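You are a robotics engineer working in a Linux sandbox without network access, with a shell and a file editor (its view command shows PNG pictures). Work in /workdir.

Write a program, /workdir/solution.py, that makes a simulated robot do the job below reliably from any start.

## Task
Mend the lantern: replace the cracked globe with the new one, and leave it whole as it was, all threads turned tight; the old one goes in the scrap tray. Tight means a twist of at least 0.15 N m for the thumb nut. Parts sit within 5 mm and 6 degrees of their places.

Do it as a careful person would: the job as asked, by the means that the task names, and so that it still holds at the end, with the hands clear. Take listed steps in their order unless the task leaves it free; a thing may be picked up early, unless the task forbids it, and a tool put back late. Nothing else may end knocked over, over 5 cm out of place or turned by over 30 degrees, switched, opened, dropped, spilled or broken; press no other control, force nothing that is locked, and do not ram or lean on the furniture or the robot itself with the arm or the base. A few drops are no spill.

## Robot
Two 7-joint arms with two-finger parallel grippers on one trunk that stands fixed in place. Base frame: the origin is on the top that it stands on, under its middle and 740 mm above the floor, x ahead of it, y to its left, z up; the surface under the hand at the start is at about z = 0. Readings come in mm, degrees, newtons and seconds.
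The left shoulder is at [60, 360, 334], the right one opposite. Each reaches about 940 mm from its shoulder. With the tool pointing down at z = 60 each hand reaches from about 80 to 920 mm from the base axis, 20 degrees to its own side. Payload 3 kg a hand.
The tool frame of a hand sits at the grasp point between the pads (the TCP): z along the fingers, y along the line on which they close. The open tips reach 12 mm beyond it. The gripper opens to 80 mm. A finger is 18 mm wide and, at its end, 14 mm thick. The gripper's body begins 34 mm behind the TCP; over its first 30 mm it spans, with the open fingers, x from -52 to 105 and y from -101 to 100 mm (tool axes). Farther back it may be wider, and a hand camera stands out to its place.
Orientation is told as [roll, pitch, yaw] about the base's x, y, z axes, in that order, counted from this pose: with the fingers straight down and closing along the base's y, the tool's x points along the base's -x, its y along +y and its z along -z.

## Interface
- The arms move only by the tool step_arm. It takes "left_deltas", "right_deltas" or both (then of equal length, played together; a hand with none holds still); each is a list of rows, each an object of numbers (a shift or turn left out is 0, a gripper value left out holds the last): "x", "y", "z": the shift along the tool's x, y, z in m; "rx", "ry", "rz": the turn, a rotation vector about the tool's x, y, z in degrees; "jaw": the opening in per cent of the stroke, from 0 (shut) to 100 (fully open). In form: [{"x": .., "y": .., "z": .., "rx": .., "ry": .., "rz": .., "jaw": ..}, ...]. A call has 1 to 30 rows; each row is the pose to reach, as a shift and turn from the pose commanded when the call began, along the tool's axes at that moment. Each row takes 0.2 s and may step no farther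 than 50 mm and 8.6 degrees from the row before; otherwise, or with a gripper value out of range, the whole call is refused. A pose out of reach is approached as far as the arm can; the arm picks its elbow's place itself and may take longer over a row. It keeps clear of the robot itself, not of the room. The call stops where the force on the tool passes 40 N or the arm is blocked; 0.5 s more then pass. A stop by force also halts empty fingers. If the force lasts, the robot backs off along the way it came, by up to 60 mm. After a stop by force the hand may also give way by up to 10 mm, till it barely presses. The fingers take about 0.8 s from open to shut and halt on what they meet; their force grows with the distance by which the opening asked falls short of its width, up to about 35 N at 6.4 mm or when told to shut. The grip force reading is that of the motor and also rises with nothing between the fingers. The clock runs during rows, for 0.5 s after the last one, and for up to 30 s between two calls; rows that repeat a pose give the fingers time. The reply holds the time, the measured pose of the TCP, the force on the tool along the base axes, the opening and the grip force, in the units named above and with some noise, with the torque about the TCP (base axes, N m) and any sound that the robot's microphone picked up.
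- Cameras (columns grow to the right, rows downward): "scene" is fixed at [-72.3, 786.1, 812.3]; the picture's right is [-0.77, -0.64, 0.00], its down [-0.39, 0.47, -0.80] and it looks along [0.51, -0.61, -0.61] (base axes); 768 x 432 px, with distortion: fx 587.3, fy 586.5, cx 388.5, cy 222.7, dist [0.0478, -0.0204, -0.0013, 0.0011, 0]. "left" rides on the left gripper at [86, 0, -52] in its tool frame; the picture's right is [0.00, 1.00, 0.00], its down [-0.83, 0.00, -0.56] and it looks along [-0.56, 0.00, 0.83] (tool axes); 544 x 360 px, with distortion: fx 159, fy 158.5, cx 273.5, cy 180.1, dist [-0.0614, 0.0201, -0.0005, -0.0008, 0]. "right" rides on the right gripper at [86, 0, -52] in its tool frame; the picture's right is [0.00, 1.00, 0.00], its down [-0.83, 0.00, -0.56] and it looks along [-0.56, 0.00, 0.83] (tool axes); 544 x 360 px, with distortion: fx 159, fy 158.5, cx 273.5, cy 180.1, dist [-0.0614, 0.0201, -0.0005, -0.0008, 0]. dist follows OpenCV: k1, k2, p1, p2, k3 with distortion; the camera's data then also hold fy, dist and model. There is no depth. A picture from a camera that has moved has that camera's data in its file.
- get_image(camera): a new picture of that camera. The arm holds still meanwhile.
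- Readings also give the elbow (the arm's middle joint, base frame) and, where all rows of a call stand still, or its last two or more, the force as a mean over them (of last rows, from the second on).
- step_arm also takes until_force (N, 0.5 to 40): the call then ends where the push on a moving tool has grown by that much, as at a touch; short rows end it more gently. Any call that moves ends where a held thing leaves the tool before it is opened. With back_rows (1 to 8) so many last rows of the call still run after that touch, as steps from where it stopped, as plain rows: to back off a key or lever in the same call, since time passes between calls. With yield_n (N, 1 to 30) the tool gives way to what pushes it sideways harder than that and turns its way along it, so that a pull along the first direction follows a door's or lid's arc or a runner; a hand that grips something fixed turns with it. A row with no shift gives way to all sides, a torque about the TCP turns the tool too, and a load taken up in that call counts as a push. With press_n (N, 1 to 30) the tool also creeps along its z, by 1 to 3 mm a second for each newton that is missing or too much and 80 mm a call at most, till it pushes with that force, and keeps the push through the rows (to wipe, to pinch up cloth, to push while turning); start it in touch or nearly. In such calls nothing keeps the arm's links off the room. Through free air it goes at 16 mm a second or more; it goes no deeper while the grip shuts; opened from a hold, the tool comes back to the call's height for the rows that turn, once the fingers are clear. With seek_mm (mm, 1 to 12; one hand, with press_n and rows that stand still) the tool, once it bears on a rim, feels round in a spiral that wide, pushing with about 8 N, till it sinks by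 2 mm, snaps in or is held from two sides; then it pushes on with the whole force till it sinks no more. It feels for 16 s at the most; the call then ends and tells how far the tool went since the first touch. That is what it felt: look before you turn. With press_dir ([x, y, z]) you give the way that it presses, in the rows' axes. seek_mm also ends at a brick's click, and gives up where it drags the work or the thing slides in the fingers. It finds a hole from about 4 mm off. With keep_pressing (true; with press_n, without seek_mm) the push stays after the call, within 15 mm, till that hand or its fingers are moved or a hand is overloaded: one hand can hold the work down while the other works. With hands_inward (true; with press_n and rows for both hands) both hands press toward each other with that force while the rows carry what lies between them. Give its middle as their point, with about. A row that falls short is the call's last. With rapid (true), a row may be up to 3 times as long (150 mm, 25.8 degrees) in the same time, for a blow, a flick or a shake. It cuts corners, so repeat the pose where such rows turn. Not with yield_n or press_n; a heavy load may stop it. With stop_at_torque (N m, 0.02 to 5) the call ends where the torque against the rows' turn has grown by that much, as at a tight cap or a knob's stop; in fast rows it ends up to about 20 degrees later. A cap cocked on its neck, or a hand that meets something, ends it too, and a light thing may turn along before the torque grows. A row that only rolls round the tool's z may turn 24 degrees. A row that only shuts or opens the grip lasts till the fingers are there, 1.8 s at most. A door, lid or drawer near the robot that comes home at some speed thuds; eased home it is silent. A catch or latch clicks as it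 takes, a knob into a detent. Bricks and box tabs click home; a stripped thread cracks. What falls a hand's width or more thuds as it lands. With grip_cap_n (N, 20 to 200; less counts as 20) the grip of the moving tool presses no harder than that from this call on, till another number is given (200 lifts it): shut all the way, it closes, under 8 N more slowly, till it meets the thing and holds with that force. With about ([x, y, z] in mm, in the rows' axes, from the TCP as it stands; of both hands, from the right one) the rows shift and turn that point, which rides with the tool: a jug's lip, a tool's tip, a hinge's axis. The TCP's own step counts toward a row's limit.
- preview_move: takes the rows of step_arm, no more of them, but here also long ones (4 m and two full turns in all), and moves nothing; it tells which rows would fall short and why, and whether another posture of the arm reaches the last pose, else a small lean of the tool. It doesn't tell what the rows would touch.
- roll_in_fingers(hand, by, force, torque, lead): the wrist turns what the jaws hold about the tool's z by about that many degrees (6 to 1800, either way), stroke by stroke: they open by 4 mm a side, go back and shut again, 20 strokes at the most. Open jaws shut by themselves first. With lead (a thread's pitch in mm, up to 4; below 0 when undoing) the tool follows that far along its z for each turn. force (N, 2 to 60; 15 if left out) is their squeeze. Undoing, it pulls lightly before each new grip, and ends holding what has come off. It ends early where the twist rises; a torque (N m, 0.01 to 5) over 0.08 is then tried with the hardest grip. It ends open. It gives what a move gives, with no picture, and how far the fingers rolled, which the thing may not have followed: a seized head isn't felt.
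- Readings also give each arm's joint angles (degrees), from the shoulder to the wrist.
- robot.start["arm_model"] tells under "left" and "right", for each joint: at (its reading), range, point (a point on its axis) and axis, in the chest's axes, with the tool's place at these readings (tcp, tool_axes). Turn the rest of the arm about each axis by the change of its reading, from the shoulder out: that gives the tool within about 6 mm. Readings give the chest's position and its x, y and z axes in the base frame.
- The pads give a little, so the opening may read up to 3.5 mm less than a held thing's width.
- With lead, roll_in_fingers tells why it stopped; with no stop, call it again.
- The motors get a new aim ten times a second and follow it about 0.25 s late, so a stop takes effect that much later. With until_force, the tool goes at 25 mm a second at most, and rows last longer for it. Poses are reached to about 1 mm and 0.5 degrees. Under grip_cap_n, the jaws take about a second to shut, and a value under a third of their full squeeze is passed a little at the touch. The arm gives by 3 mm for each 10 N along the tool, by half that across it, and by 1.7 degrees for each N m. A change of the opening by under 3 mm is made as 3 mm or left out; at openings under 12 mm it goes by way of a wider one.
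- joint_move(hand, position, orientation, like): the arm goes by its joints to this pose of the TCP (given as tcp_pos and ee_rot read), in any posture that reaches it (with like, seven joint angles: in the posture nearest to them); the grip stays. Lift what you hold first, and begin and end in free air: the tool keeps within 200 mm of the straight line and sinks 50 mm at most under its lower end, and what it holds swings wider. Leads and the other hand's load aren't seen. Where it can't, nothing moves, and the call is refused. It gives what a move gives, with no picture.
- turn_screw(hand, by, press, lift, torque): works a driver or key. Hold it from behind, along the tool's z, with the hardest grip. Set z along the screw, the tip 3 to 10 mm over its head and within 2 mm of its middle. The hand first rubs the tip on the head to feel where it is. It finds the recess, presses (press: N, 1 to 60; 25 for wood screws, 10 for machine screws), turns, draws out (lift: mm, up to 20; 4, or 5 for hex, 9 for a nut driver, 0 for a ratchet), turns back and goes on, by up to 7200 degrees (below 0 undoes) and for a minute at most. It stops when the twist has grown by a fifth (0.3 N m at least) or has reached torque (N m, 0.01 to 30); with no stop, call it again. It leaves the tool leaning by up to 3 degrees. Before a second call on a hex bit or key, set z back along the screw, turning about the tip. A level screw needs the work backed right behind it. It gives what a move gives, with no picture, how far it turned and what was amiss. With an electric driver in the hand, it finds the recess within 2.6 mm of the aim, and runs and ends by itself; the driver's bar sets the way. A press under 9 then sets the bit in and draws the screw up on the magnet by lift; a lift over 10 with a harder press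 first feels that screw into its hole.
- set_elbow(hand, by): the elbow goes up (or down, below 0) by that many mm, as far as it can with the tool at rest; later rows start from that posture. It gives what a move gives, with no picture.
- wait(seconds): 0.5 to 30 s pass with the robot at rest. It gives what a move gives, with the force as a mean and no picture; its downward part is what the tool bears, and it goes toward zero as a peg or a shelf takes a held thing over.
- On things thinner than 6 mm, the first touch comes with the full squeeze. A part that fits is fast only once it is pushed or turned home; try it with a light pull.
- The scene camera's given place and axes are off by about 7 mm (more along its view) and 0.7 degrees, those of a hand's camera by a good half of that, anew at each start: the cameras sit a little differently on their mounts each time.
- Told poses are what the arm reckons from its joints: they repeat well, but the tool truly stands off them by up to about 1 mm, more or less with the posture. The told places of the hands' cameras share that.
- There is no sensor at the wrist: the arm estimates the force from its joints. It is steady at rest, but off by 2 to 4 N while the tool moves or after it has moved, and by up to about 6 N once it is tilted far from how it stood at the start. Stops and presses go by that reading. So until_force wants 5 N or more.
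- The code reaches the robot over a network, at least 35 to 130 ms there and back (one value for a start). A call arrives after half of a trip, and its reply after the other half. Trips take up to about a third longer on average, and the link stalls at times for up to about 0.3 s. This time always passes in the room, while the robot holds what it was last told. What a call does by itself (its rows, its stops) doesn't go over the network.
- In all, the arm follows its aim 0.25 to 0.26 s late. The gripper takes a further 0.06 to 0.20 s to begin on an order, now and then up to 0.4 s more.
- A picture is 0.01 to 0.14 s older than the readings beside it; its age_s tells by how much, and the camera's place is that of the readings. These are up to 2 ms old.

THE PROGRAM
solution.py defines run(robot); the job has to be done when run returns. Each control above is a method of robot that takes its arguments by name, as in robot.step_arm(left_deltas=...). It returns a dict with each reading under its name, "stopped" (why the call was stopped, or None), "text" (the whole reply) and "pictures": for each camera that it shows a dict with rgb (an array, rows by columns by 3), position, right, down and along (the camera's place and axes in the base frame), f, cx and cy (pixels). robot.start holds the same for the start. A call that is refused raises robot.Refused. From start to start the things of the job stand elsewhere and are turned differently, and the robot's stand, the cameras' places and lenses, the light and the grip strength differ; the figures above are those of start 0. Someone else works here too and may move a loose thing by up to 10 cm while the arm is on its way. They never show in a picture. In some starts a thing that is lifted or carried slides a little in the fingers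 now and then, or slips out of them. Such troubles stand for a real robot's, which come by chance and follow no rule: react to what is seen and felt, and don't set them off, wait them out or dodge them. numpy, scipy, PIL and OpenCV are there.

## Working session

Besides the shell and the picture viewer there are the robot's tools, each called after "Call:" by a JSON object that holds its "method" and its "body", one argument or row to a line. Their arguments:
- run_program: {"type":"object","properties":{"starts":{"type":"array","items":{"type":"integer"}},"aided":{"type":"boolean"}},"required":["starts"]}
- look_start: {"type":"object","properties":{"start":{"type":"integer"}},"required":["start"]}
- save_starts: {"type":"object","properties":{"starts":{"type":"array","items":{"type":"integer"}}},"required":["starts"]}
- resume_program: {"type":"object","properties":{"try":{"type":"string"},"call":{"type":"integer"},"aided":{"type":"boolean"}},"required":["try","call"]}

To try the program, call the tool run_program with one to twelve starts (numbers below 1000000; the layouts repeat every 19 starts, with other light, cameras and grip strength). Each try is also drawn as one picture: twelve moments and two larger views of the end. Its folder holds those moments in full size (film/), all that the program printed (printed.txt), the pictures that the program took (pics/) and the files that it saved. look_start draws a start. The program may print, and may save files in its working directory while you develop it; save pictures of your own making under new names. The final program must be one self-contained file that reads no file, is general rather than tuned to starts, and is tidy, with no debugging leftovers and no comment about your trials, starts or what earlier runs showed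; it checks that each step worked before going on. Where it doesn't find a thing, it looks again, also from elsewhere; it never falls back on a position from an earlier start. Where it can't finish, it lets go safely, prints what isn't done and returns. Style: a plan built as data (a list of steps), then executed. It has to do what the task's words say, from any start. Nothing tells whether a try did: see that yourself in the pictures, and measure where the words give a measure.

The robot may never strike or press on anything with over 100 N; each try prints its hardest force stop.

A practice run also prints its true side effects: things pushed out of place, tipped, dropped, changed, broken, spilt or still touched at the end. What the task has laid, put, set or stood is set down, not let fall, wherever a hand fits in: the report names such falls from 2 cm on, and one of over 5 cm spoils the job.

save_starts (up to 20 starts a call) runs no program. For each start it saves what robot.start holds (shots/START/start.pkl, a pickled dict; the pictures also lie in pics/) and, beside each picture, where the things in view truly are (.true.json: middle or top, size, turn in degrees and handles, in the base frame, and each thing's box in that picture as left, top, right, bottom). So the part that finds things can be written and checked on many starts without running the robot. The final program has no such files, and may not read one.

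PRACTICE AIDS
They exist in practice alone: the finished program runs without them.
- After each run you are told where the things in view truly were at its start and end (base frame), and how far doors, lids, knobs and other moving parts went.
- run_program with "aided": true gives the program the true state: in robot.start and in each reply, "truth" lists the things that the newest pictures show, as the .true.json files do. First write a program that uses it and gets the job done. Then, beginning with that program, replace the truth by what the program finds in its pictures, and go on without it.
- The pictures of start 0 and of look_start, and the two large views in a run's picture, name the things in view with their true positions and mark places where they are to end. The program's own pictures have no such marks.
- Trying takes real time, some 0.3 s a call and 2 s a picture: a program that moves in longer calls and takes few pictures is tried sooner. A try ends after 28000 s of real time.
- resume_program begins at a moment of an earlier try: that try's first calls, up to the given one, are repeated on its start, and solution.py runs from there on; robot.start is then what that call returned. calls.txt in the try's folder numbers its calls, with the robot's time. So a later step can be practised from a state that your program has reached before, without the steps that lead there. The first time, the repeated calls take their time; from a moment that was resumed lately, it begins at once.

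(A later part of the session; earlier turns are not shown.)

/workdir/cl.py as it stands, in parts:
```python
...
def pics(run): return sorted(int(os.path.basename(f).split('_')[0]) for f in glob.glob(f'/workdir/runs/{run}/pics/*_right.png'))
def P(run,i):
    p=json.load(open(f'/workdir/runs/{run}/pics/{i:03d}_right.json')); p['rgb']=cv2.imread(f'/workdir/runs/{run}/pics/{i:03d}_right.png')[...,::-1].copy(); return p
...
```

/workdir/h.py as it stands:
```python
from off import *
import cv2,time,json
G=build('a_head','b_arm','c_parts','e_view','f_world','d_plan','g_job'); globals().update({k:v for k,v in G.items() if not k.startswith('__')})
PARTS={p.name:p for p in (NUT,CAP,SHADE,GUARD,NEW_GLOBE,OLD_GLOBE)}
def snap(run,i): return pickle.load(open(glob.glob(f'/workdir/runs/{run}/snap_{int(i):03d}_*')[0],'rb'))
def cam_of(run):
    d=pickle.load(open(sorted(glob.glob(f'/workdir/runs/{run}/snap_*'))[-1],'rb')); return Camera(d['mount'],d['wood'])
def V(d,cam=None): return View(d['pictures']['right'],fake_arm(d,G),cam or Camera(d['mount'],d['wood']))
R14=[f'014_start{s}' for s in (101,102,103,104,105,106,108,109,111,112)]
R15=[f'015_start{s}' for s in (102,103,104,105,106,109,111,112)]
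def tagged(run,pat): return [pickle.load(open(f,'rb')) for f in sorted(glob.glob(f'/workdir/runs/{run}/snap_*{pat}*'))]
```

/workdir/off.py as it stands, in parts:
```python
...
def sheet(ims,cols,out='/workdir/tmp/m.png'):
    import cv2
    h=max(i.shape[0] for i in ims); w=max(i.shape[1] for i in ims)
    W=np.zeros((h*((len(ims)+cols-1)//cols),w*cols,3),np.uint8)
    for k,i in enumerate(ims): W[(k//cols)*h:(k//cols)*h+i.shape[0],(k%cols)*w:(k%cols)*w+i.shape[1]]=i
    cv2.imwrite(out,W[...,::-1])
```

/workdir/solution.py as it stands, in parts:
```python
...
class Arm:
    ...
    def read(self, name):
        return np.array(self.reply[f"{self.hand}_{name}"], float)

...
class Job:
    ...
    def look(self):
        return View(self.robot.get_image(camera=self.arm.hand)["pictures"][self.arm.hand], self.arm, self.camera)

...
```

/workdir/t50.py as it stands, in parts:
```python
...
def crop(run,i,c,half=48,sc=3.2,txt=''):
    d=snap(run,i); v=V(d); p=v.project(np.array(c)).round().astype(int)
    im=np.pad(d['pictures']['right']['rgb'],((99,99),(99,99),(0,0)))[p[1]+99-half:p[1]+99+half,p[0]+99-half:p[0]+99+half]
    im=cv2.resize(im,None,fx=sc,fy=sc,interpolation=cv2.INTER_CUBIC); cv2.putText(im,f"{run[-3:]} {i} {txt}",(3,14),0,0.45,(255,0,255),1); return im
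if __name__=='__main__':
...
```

View /workdir/tmp/m.png

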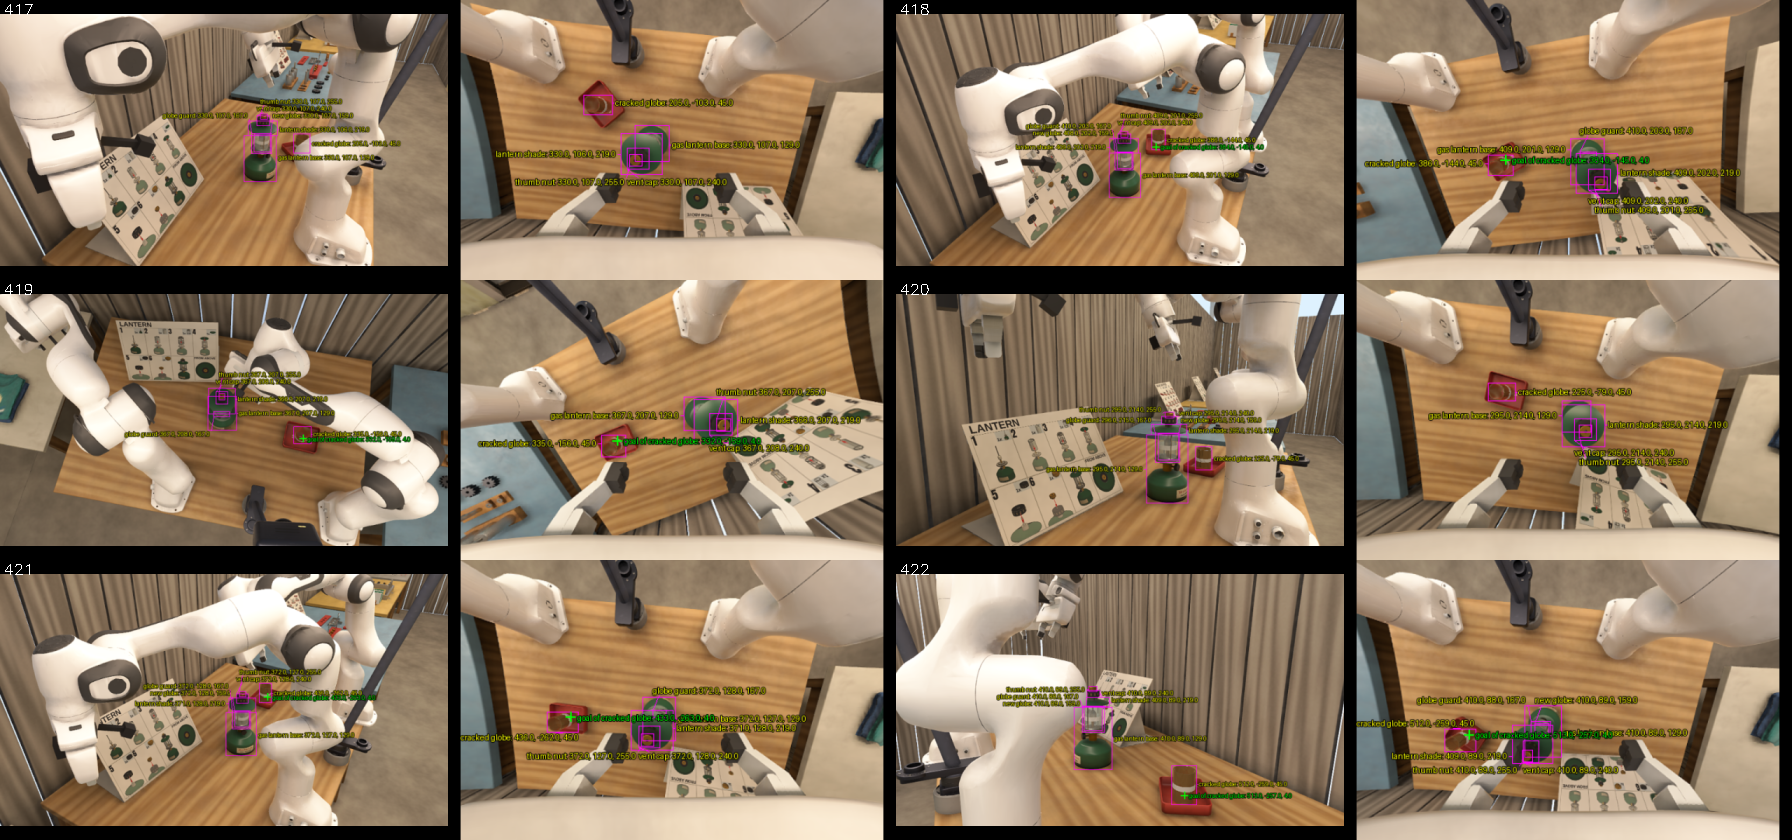

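Call:
{"method": "run_program", "body": {
  "starts": [423,424,425,426,427,428,429,430,431,432,433,434]
}}

```text
start 423: the program ran to its end; ended at 888 s after 364 calls; force stops 0; side effects: none; picture: runs/034_start423/film.png
truly, at the start (base frame, mm): gas lantern base middle [373.0, 105.0, 129.0], turned -114.0 degrees; new globe middle [526.0, -30.0, 41.0], turned -21.0 degrees; globe guard middle [373.0, 105.0, 167.0], turned -114.0 degrees; lantern shade middle [373.0, 105.0, 220.0], turned -114.0 degrees; vent cap middle [373.0, 105.0, 240.0], turned -114.0 degrees; thumb nut middle [373.0, 105.0, 255.0], turned -114.0 degrees; cracked globe middle [373.0, 105.0, 159.0], turned -114.0 degrees; scrap top [404.0, -252.0, 4.0], turned -119.0 degrees; leaflet middle [627.0, 330.0, 133.0], turned -99.0 degrees
truly, at the end (base frame, mm): gas lantern base middle [373.0, 105.0, 129.0], turned -114.0 degrees; new globe middle [374.0, 105.0, 159.0], turned -21.0 degrees; globe guard middle [375.0, 106.0, 167.0], turned -114.0 degrees; lantern shade middle [374.0, 105.0, 219.0], turned -114.0 degrees; vent cap middle [374.0, 105.0, 240.0], turned -117.0 degrees; thumb nut middle [373.0, 105.0, 255.0], turned -108.0 degrees; cracked globe middle [405.0, -248.0, 45.0], turned -79.0 degrees; scrap top [404.0, -252.0, 4.0], turned -119.0 degrees
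move the left arm out of the way
find the lantern, the new globe and the scrap tray
unscrew the thumb nut and set it aside
lift off the vent cap
  trouble: it slipped out of the fingers
lift off the shade
lift off the globe guard
put the cracked globe into the scrap tray
fit the new globe
put the globe guard back
put the shade back
put the vent cap back
set the thumb nut on its thread
turn the thumb nut tight
look the work over
The lantern is mended.

start 424: the program ran to its end; ended at 830 s after 334 calls; force stops 0; side effects: none; picture: runs/034_start424/film.png
truly, at the start (base frame, mm): gas lantern base middle [381.0, 106.0, 129.0], turned -109.0 degrees; new globe middle [271.0, -54.0, 41.0], turned 30.0 degrees; globe guard middle [381.0, 106.0, 167.0], turned -109.0 degrees; lantern shade middle [381.0, 106.0, 220.0], turned -109.0 degrees; vent cap middle [381.0, 106.0, 240.0], turned -109.0 degrees; thumb nut middle [381.0, 106.0, 255.0], turned -109.0 degrees; cracked globe middle [381.0, 106.0, 159.0], turned -109.0 degrees; scrap top [375.0, -220.0, 4.0], turned -119.0 degrees; leaflet middle [606.0, 392.0, 133.0], turned -93.0 degrees
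truly, at the end (base frame, mm): gas lantern base middle [381.0, 106.0, 129.0], turned -109.0 degrees; new globe middle [381.0, 106.0, 159.0], turned 0.0 degrees; globe guard middle [380.0, 106.0, 167.0], turned -113.0 degrees; lantern shade middle [381.0, 106.0, 219.0], turned -108.0 degrees; vent cap middle [381.0, 106.0, 240.0], turned -109.0 degrees; thumb nut middle [381.0, 106.0, 255.0], turned -101.0 degrees; cracked globe middle [376.0, -218.0, 45.0], turned -109.0 degrees; scrap top [375.0, -220.0, 4.0], turned -119.0 degrees
move the left arm out of the way
find the lantern, the new globe and the scrap tray
unscrew the thumb nut and set it aside
lift off the vent cap
lift off the shade
lift off the globe guard
put the cracked globe into the scrap tray
fit the new globe
put the globe guard back
put the shade back
put the vent cap back
set the thumb nut on its thread
turn the thumb nut tight
look the work over
The lantern is mended.

start 425: the program ran to its end; ended at 854 s after 333 calls; force stops 0; side effects: none; picture: runs/034_start425/film.png
truly, at the start (base frame, mm): gas lantern base middle [339.0, 178.0, 129.0], turned -66.0 degrees; new globe middle [259.0, -35.0, 41.0], turned 108.0 degrees; globe guard middle [339.0, 178.0, 167.0], turned -66.0 degrees; lantern shade middle [339.0, 178.0, 220.0], turned -66.0 degrees; vent cap middle [339.0, 178.0, 240.0], turned -66.0 degrees; thumb nut middle [339.0, 178.0, 255.0], turned -66.0 degrees; cracked globe middle [339.0, 178.0, 159.0], turned -66.0 degrees; scrap top [462.0, -149.0, 4.0], turned -91.0 degrees; leaflet middle [571.0, 314.0, 133.0], turned -86.0 degrees
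truly, at the end (base frame, mm): gas lantern base middle [339.0, 178.0, 129.0], turned -66.0 degrees; new globe middle [339.0, 178.0, 159.0], turned 18.0 degrees; globe guard middle [339.0, 180.0, 167.0], turned 23.0 degrees; lantern shade middle [339.0, 178.0, 219.0], turned -66.0 degrees; vent cap middle [339.0, 178.0, 240.0], turned -65.0 degrees; thumb nut middle [339.0, 178.0, 255.0], turned -97.0 degrees; cracked globe middle [465.0, -150.0, 45.0], turned 144.0 degrees; scrap top [462.0, -149.0, 4.0], turned -91.0 degrees
move the left arm out of the way
find the lantern, the new globe and the scrap tray
unscrew the thumb nut and set it aside
lift off the vent cap
lift off the shade
lift off the globe guard
put the cracked globe into the scrap tray
fit the new globe
put the globe guard back
put the shade back
put the vent cap back
set the thumb nut on its thread
turn the thumb nut tight
look the work over
The lantern is mended.

start 426: the program ran to its end; ended at 804 s after 312 calls; force stops 0; side effects: none; picture: runs/034_start426/film.png
truly, at the start (base frame, mm): gas lantern base middle [390.0, 220.0, 129.0], turned -164.0 degrees; new globe middle [175.0, 23.0, 41.0], turned -155.0 degrees; globe guard middle [390.0, 220.0, 167.0], turned -164.0 degrees; lantern shade middle [390.0, 220.0, 220.0], turned -164.0 degrees; vent cap middle [390.0, 220.0, 240.0], turned -164.0 degrees; thumb nut middle [390.0, 220.0, 255.0], turned -164.0 degrees; cracked globe middle [390.0, 220.0, 159.0], turned -164.0 degrees; scrap top [426.0, -240.0, 4.0], turned -119.0 degrees; leaflet middle [595.0, 507.0, 133.0], turned -89.0 degrees
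truly, at the end (base frame, mm): gas lantern base middle [390.0, 220.0, 129.0], turned -164.0 degrees; new globe middle [390.0, 221.0, 159.0], turned 145.0 degrees; globe guard middle [391.0, 222.0, 167.0], turned -165.0 degrees; lantern shade middle [390.0, 220.0, 219.0], turned -158.0 degrees; vent cap middle [390.0, 220.0, 240.0], turned -165.0 degrees; thumb nut middle [390.0, 220.0, 255.0], turned 101.0 degrees; cracked globe middle [426.0, -240.0, 45.0], turned -134.0 degrees; scrap top [426.0, -240.0, 4.0], turned -119.0 degrees
move the left arm out of the way
find the lantern, the new globe and the scrap tray
unscrew the thumb nut and set it aside
lift off the vent cap
lift off the shade
lift off the globe guard
put the cracked globe into the scrap tray
fit the new globe
put the globe guard back
put the shade back
put the vent cap back
set the thumb nut on its thread
turn the thumb nut tight
look the work over
The lantern is mended.

start 427: the program ran to its end; ended at 864 s after 352 calls; force stops 0; side effects: none; picture: runs/034_start427/film.png
truly, at the start (base frame, mm): gas lantern base middle [291.0, 123.0, 129.0], turned -63.0 degrees; new globe middle [442.0, 82.0, 41.0], turned 101.0 degrees; globe guard middle [291.0, 123.0, 167.0], turned -63.0 degrees; lantern shade middle [291.0, 123.0, 220.0], turned -63.0 degrees; vent cap middle [291.0, 123.0, 240.0], turned -63.0 degrees; thumb nut middle [291.0, 123.0, 255.0], turned -63.0 degrees; cracked globe middle [291.0, 123.0, 159.0], turned -63.0 degrees; scrap top [262.0, -172.0, 4.0], turned -108.0 degrees
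truly, at the end (base frame, mm): gas lantern base middle [291.0, 123.0, 129.0], turned -63.0 degrees; new globe middle [291.0, 122.0, 159.0], turned 131.0 degrees; globe guard middle [291.0, 122.0, 167.0], turned -62.0 degrees; lantern shade middle [291.0, 123.0, 219.0], turned -63.0 degrees; vent cap middle [290.0, 123.0, 240.0], turned -58.0 degrees; thumb nut middle [291.0, 123.0, 255.0], turned -72.0 degrees; cracked globe middle [264.0, -167.0, 45.0], turned 28.0 degrees; scrap top [262.0, -172.0, 4.0], turned -108.0 degrees
move the left arm out of the way
find the lantern, the new globe and the scrap tray
unscrew the thumb nut and set it aside
lift off the vent cap
lift off the shade
lift off the globe guard
put the cracked globe into the scrap tray
  trouble: it slipped out of the fingers
fit the new globe
put the globe guard back
put the shade back
put the vent cap back
set the thumb nut on its thread
turn the thumb nut tight
look the work over
The lantern is mended.

start 428: the program ran to its end; ended at 844 s after 335 calls; force stops 0; side effects: none; picture: runs/034_start428/film.png
truly, at the start (base frame, mm): gas lantern base middle [315.0, 210.0, 129.0], turned -121.0 degrees; new globe middle [305.0, 33.0, 41.0], turned -116.0 degrees; globe guard middle [315.0, 210.0, 167.0], turned -121.0 degrees; lantern shade middle [315.0, 210.0, 220.0], turned -121.0 degrees; vent cap middle [315.0, 210.0, 240.0], turned -121.0 degrees; thumb nut middle [315.0, 210.0, 255.0], turned -121.0 degrees; cracked globe middle [315.0, 210.0, 159.0], turned -121.0 degrees; scrap top [524.0, -91.0, 4.0], turned -97.0 degrees; scrap tray middle [524.0, -91.0, 15.0], turned -97.0 degrees
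truly, at the end (base frame, mm): gas lantern base middle [315.0, 209.0, 129.0], turned -120.0 degrees; new globe middle [316.0, 209.0, 159.0], turned -145.0 degrees; globe guard middle [315.0, 210.0, 167.0], turned -120.0 degrees; lantern shade middle [315.0, 209.0, 219.0], turned -119.0 degrees; vent cap middle [316.0, 209.0, 240.0], turned -120.0 degrees; thumb nut middle [315.0, 209.0, 255.0], turned -115.0 degrees; cracked globe middle [524.0, -93.0, 45.0], turned -151.0 degrees; scrap top [524.0, -91.0, 4.0], turned -97.0 degrees
move the left arm out of the way
find the lantern, the new globe and the scrap tray
unscrew the thumb nut and set it aside
lift off the vent cap
lift off the shade
lift off the globe guard
put the cracked globe into the scrap tray
fit the new globe
put the globe guard back
put the shade back
put the vent cap back
set the thumb nut on its thread
  trouble: the thumb nut is not in sight
turn the thumb nut tight
look the work over
The lantern is mended.

start 429: the program ran to its end; ended at 813 s after 315 calls; force stops 0; side effects: none; picture: runs/034_start429/film.png
truly, at the start (base frame, mm): gas lantern base middle [492.0, 179.0, 129.0], turned -101.0 degrees; new globe middle [148.0, -8.0, 41.0], turned -54.0 degrees; globe guard middle [492.0, 179.0, 167.0], turned -101.0 degrees; lantern shade middle [492.0, 179.0, 220.0], turned -101.0 degrees; vent cap middle [492.0, 179.0, 240.0], turned -101.0 degrees; thumb nut middle [492.0, 179.0, 255.0], turned -101.0 degrees; cracked globe middle [492.0, 179.0, 159.0], turned -101.0 degrees; scrap top [487.0, -212.0, 4.0], turned -62.0 degrees
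truly, at the end (base frame, mm): gas lantern base middle [492.0, 179.0, 129.0], turned -101.0 degrees; new globe middle [492.0, 180.0, 159.0], turned -114.0 degrees; globe guard middle [492.0, 180.0, 167.0], turned -101.0 degrees; lantern shade middle [493.0, 179.0, 219.0], turned -98.0 degrees; vent cap middle [492.0, 178.0, 240.0], turned -101.0 degrees; thumb nut middle [492.0, 179.0, 255.0], turned -70.0 degrees; cracked globe middle [486.0, -213.0, 45.0], turned -71.0 degrees; scrap top [487.0, -212.0, 4.0], turned -62.0 degrees
move the left arm out of the way
find the lantern, the new globe and the scrap tray
unscrew the thumb nut and set it aside
lift off the vent cap
lift off the shade
lift off the globe guard
put the cracked globe into the scrap tray
fit the new globe
put the globe guard back
put the shade back
put the vent cap back
set the thumb nut on its thread
turn the thumb nut tight
look the work over
The lantern is mended.

start 430: the program ran to its end; ended at 841 s after 357 calls; force stops 0; side effects: none; picture: runs/034_start430/film.png
truly, at the start (base frame, mm): gas lantern base middle [220.0, 215.0, 129.0], turned -124.0 degrees; new globe middle [358.0, -23.0, 41.0], turned 155.0 degrees; globe guard middle [220.0, 215.0, 167.0], turned -124.0 degrees; lantern shade middle [220.0, 215.0, 220.0], turned -124.0 degrees; vent cap middle [220.0, 215.0, 240.0], turned -124.0 degrees; thumb nut middle [220.0, 215.0, 255.0], turned -124.0 degrees; cracked globe middle [220.0, 215.0, 159.0], turned -124.0 degrees; leaflet middle [563.0, 505.0, 133.0], turned -82.0 degrees
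truly, at the end (base frame, mm): gas lantern base middle [220.0, 215.0, 129.0], turned -124.0 degrees; new globe middle [220.0, 216.0, 159.0], turned 95.0 degrees; globe guard middle [222.0, 217.0, 167.0], turned -123.0 degrees; lantern shade middle [221.0, 216.0, 219.0], turned -128.0 degrees; vent cap middle [221.0, 216.0, 240.0], turned -124.0 degrees; thumb nut middle [220.0, 215.0, 255.0], turned -129.0 degrees; cracked globe middle [202.0, -76.0, 45.0], turned -94.0 degrees
move the left arm out of the way
find the lantern, the new globe and the scrap tray
unscrew the thumb nut and set it aside
lift off the vent cap
lift off the shade
lift off the globe guard
put the cracked globe into the scrap tray
fit the new globe
put the globe guard back
put the shade back
put the vent cap back
set the thumb nut on its thread
turn the thumb nut tight
look the work over
The lantern is mended.

start 431: the program ran to its end; ended at 778 s after 307 calls; force stops 0; side effects: none; picture: runs/034_start431/film.png
truly, at the start (base frame, mm): gas lantern base middle [460.0, 137.0, 129.0], turned -83.0 degrees; new globe middle [318.0, -23.0, 41.0], turned 154.0 degrees; globe guard middle [460.0, 137.0, 167.0], turned -83.0 degrees; lantern shade middle [460.0, 137.0, 220.0], turned -83.0 degrees; vent cap middle [460.0, 137.0, 240.0], turned -83.0 degrees; thumb nut middle [460.0, 137.0, 255.0], turned -83.0 degrees; cracked globe middle [460.0, 137.0, 159.0], turned -83.0 degrees; scrap top [279.0, -257.0, 4.0], turned -118.0 degrees; leaflet middle [682.0, 429.0, 133.0], turned -88.0 degrees
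truly, at the end (base frame, mm): gas lantern base middle [460.0, 137.0, 129.0], turned -84.0 degrees; new globe middle [460.0, 136.0, 159.0], turned 124.0 degrees; globe guard middle [460.0, 135.0, 167.0], turned -83.0 degrees; lantern shade middle [460.0, 136.0, 219.0], turned -84.0 degrees; vent cap middle [461.0, 136.0, 240.0], turned -85.0 degrees; thumb nut middle [460.0, 137.0, 255.0], turned -147.0 degrees; cracked globe middle [280.0, -255.0, 45.0], turned -53.0 degrees; scrap top [279.0, -257.0, 4.0], turned -118.0 degrees
move the left arm out of the way
find the lantern, the new globe and the scrap tray
unscrew the thumb nut and set it aside
lift off the vent cap
lift off the shade
lift off the globe guard
put the cracked globe into the scrap tray
fit the new globe
put the globe guard back
put the shade back
put the vent cap back
set the thumb nut on its thread
turn the thumb nut tight
look the work over
The lantern is mended.

start 432: the program ran to its end; ended at 796 s after 311 calls; force stops 0; side effects: none; picture: runs/034_start432/film.png
truly, at the start (base frame, mm): gas lantern base middle [286.0, 169.0, 129.0], turned -89.0 degrees; new globe middle [457.0, -72.0, 41.0], turned -90.0 degrees; globe guard middle [286.0, 169.0, 167.0], turned -89.0 degrees; lantern shade middle [286.0, 169.0, 220.0], turned -89.0 degrees; vent cap middle [286.0, 169.0, 240.0], turned -89.0 degrees; thumb nut middle [286.0, 169.0, 255.0], turned -89.0 degrees; cracked globe middle [286.0, 169.0, 159.0], turned -89.0 degrees; scrap top [474.0, -221.0, 4.0], turned -70.0 degrees; leaflet middle [624.0, 534.0, 133.0], turned -89.0 degrees
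truly, at the end (base frame, mm): gas lantern base middle [286.0, 169.0, 129.0], turned -89.0 degrees; new globe middle [287.0, 169.0, 159.0], turned 180.0 degrees; globe guard middle [287.0, 171.0, 167.0], turned -89.0 degrees; lantern shade middle [287.0, 169.0, 219.0], turned -83.0 degrees; vent cap middle [286.0, 169.0, 240.0], turned -84.0 degrees; thumb nut middle [286.0, 169.0, 255.0], turned -50.0 degrees; cracked globe middle [475.0, -219.0, 45.0], turned -89.0 degrees; scrap top [474.0, -221.0, 4.0], turned -70.0 degrees
move the left arm out of the way
find the lantern, the new globe and the scrap tray
unscrew the thumb nut and set it aside
lift off the vent cap
lift off the shade
lift off the globe guard
put the cracked globe into the scrap tray
fit the new globe
put the globe guard back
put the shade back
put the vent cap back
set the thumb nut on its thread
turn the thumb nut tight
look the work over
The lantern is mended.

start 433: the program ran to its end; ended at 878 s after 342 calls; force stops 0; side effects: none; picture: runs/034_start433/film.png
truly, at the start (base frame, mm): gas lantern base middle [231.0, 177.0, 129.0], turned -174.0 degrees; new globe middle [358.0, 4.0, 41.0], turned 37.0 degrees; globe guard middle [231.0, 177.0, 167.0], turned -174.0 degrees; lantern shade middle [231.0, 177.0, 220.0], turned -174.0 degrees; vent cap middle [231.0, 177.0, 240.0], turned -174.0 degrees; thumb nut middle [231.0, 177.0, 255.0], turned -174.0 degrees; cracked globe middle [231.0, 177.0, 159.0], turned -174.0 degrees; scrap top [386.0, -185.0, 4.0], turned -117.0 degrees; leaflet middle [615.0, 417.0, 133.0], turned -90.0 degrees
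truly, at the end (base frame, mm): gas lantern base middle [231.0, 177.0, 129.0], turned -174.0 degrees; new globe middle [231.0, 177.0, 159.0], turned 40.0 degrees; globe guard middle [231.0, 178.0, 167.0], turned -179.0 degrees; lantern shade middle [231.0, 177.0, 219.0], turned -174.0 degrees; vent cap middle [232.0, 177.0, 240.0], turned -174.0 degrees; thumb nut middle [231.0, 177.0, 255.0], turned -175.0 degrees; cracked globe middle [387.0, -185.0, 45.0], turned 177.0 degrees; scrap top [386.0, -185.0, 4.0], turned -117.0 degrees
move the left arm out of the way
find the lantern, the new globe and the scrap tray
unscrew the thumb nut and set it aside
lift off the vent cap
lift off the shade
lift off the globe guard
put the cracked globe into the scrap tray
  trouble: it slipped out of the fingers
fit the new globe
put the globe guard back
put the shade back
put the vent cap back
set the thumb nut on its thread
turn the thumb nut tight
look the work over
The lantern is mended.

start 434: the program ran to its end; ended at 781 s after 306 calls; force stops 0; side effects: none; picture: runs/034_start434/film.png
truly, at the start (base frame, mm): gas lantern base middle [493.0, 17.0, 129.0], turned -173.0 degrees; new globe middle [282.0, 74.0, 41.0], turned -107.0 degrees; globe guard middle [493.0, 17.0, 167.0], turned -173.0 degrees; lantern shade middle [493.0, 17.0, 220.0], turned -173.0 degrees; vent cap middle [493.0, 17.0, 240.0], turned -173.0 degrees; thumb nut middle [493.0, 17.0, 255.0], turned -173.0 degrees; cracked globe middle [493.0, 17.0, 159.0], turned -173.0 degrees; scrap top [272.0, -155.0, 4.0], turned -96.0 degrees
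truly, at the end (base frame, mm): gas lantern base middle [493.0, 17.0, 129.0], turned -173.0 degrees; new globe middle [493.0, 17.0, 159.0], turned -107.0 degrees; globe guard middle [494.0, 17.0, 167.0], turned -174.0 degrees; lantern shade middle [494.0, 17.0, 219.0], turned -173.0 degrees; vent cap middle [493.0, 18.0, 240.0], turned -174.0 degrees; thumb nut middle [493.0, 17.0, 255.0], turned 151.0 degrees; cracked globe middle [273.0, -154.0, 45.0], turned -143.0 degrees; scrap top [272.0, -155.0, 4.0], turned -96.0 degrees
move the left arm out of the way
find the lantern, the new globe and the scrap tray
unscrew the thumb nut and set it aside
lift off the vent cap
lift off the shade
lift off the globe guard
put the cracked globe into the scrap tray
fit the new globe
put the globe guard back
put the shade back
put the vent cap back
set the thumb nut on its thread
turn the thumb nut tight
look the work over
The lantern is mended.
```

```bash
cd /workdir; md5sum solution.py tmp/cand_033.py runs/034_start434/solution.py; grep -c "open(\|pickle\|truth" solution.py; cat > t86.py <<'E'
from cl import *
ims=[]
for run in ('034_start427','034_start433','034_start423'):
    n=int([l for l in open(f'runs/{run}/calls.txt') if 'wait' in l][0].split()[0]); ids=pics(run)
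    k=sum('get_image' in l for l in open(f'runs/{run}/calls.txt').read().split('\n')[:n])
    for i in (ids[k],ids[k+1],ids[k+5]):
        im=P(run,i)['rgb']; cv2.putText(im,f'{run[-3:]} {i}',(3,14),0,0.5,(255,0,255),1); ims.append(im)
sheet(ims,3)
E
python3 t86.py
```

```text
11fa3c2cc76cdd701117f18928c542e4  solution.py
11fa3c2cc76cdd701117f18928c542e4  tmp/cand_033.py
11fa3c2cc76cdd701117f18928c542e4  runs/034_start434/solution.py
0
```

View /workdir/tmp/m.png

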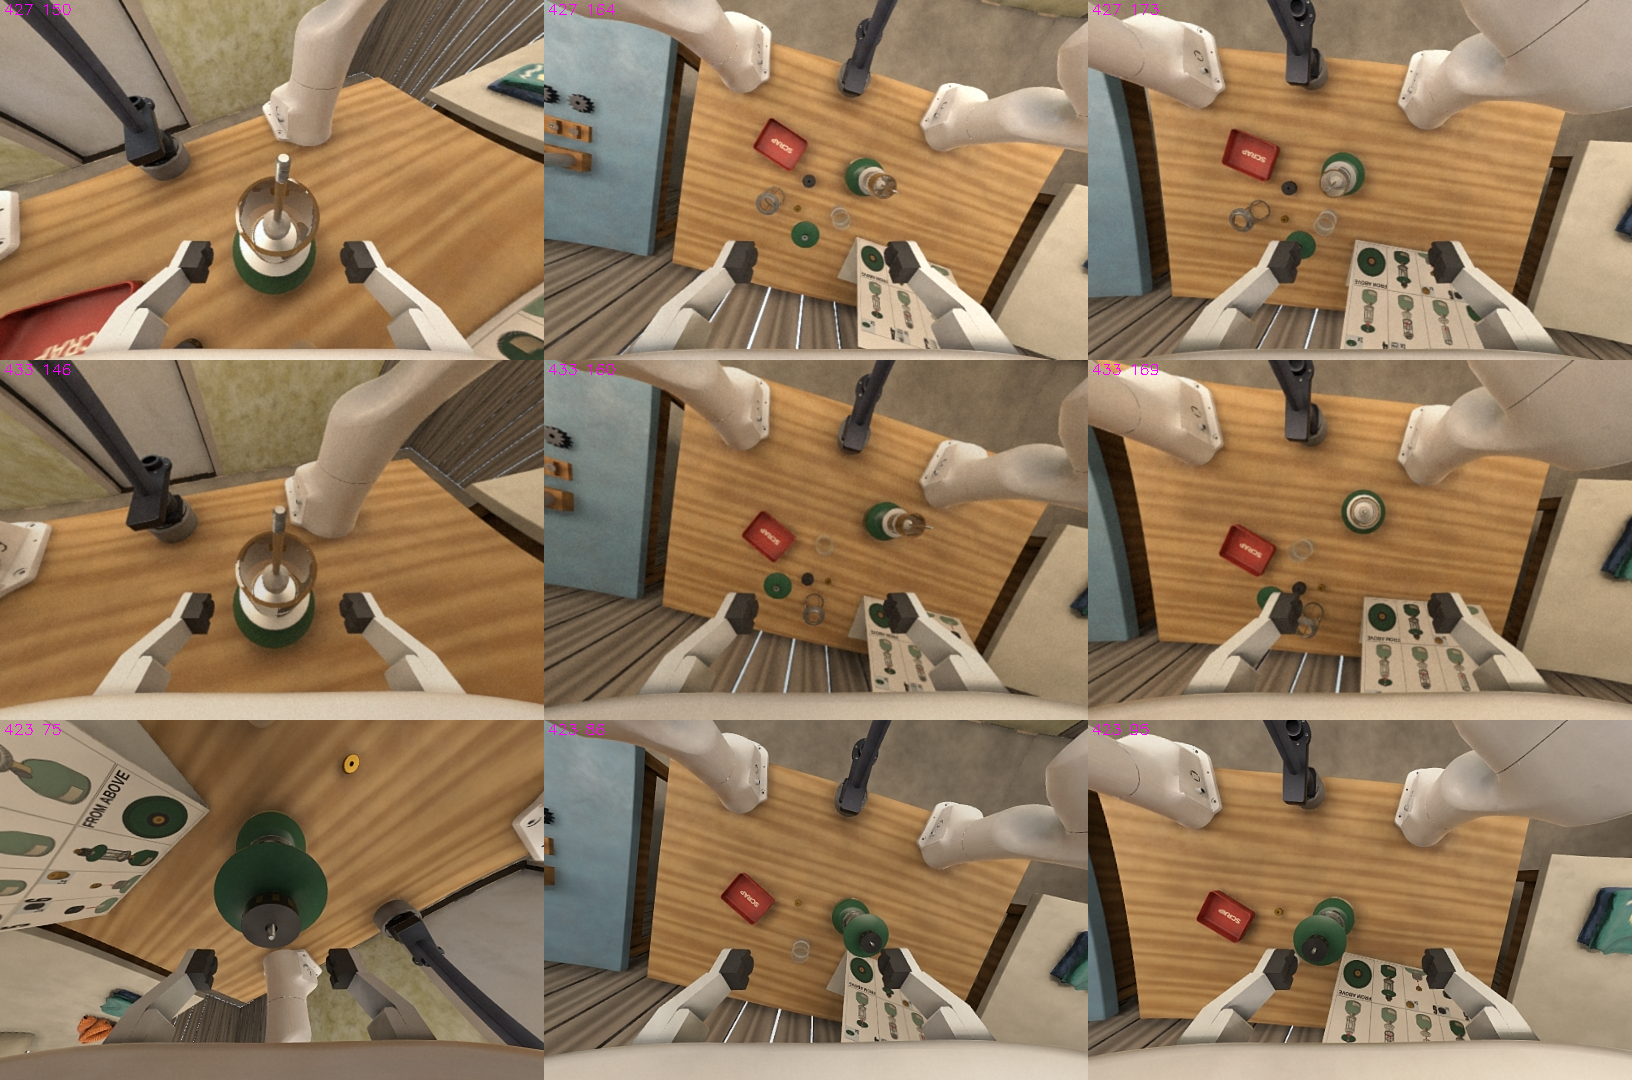

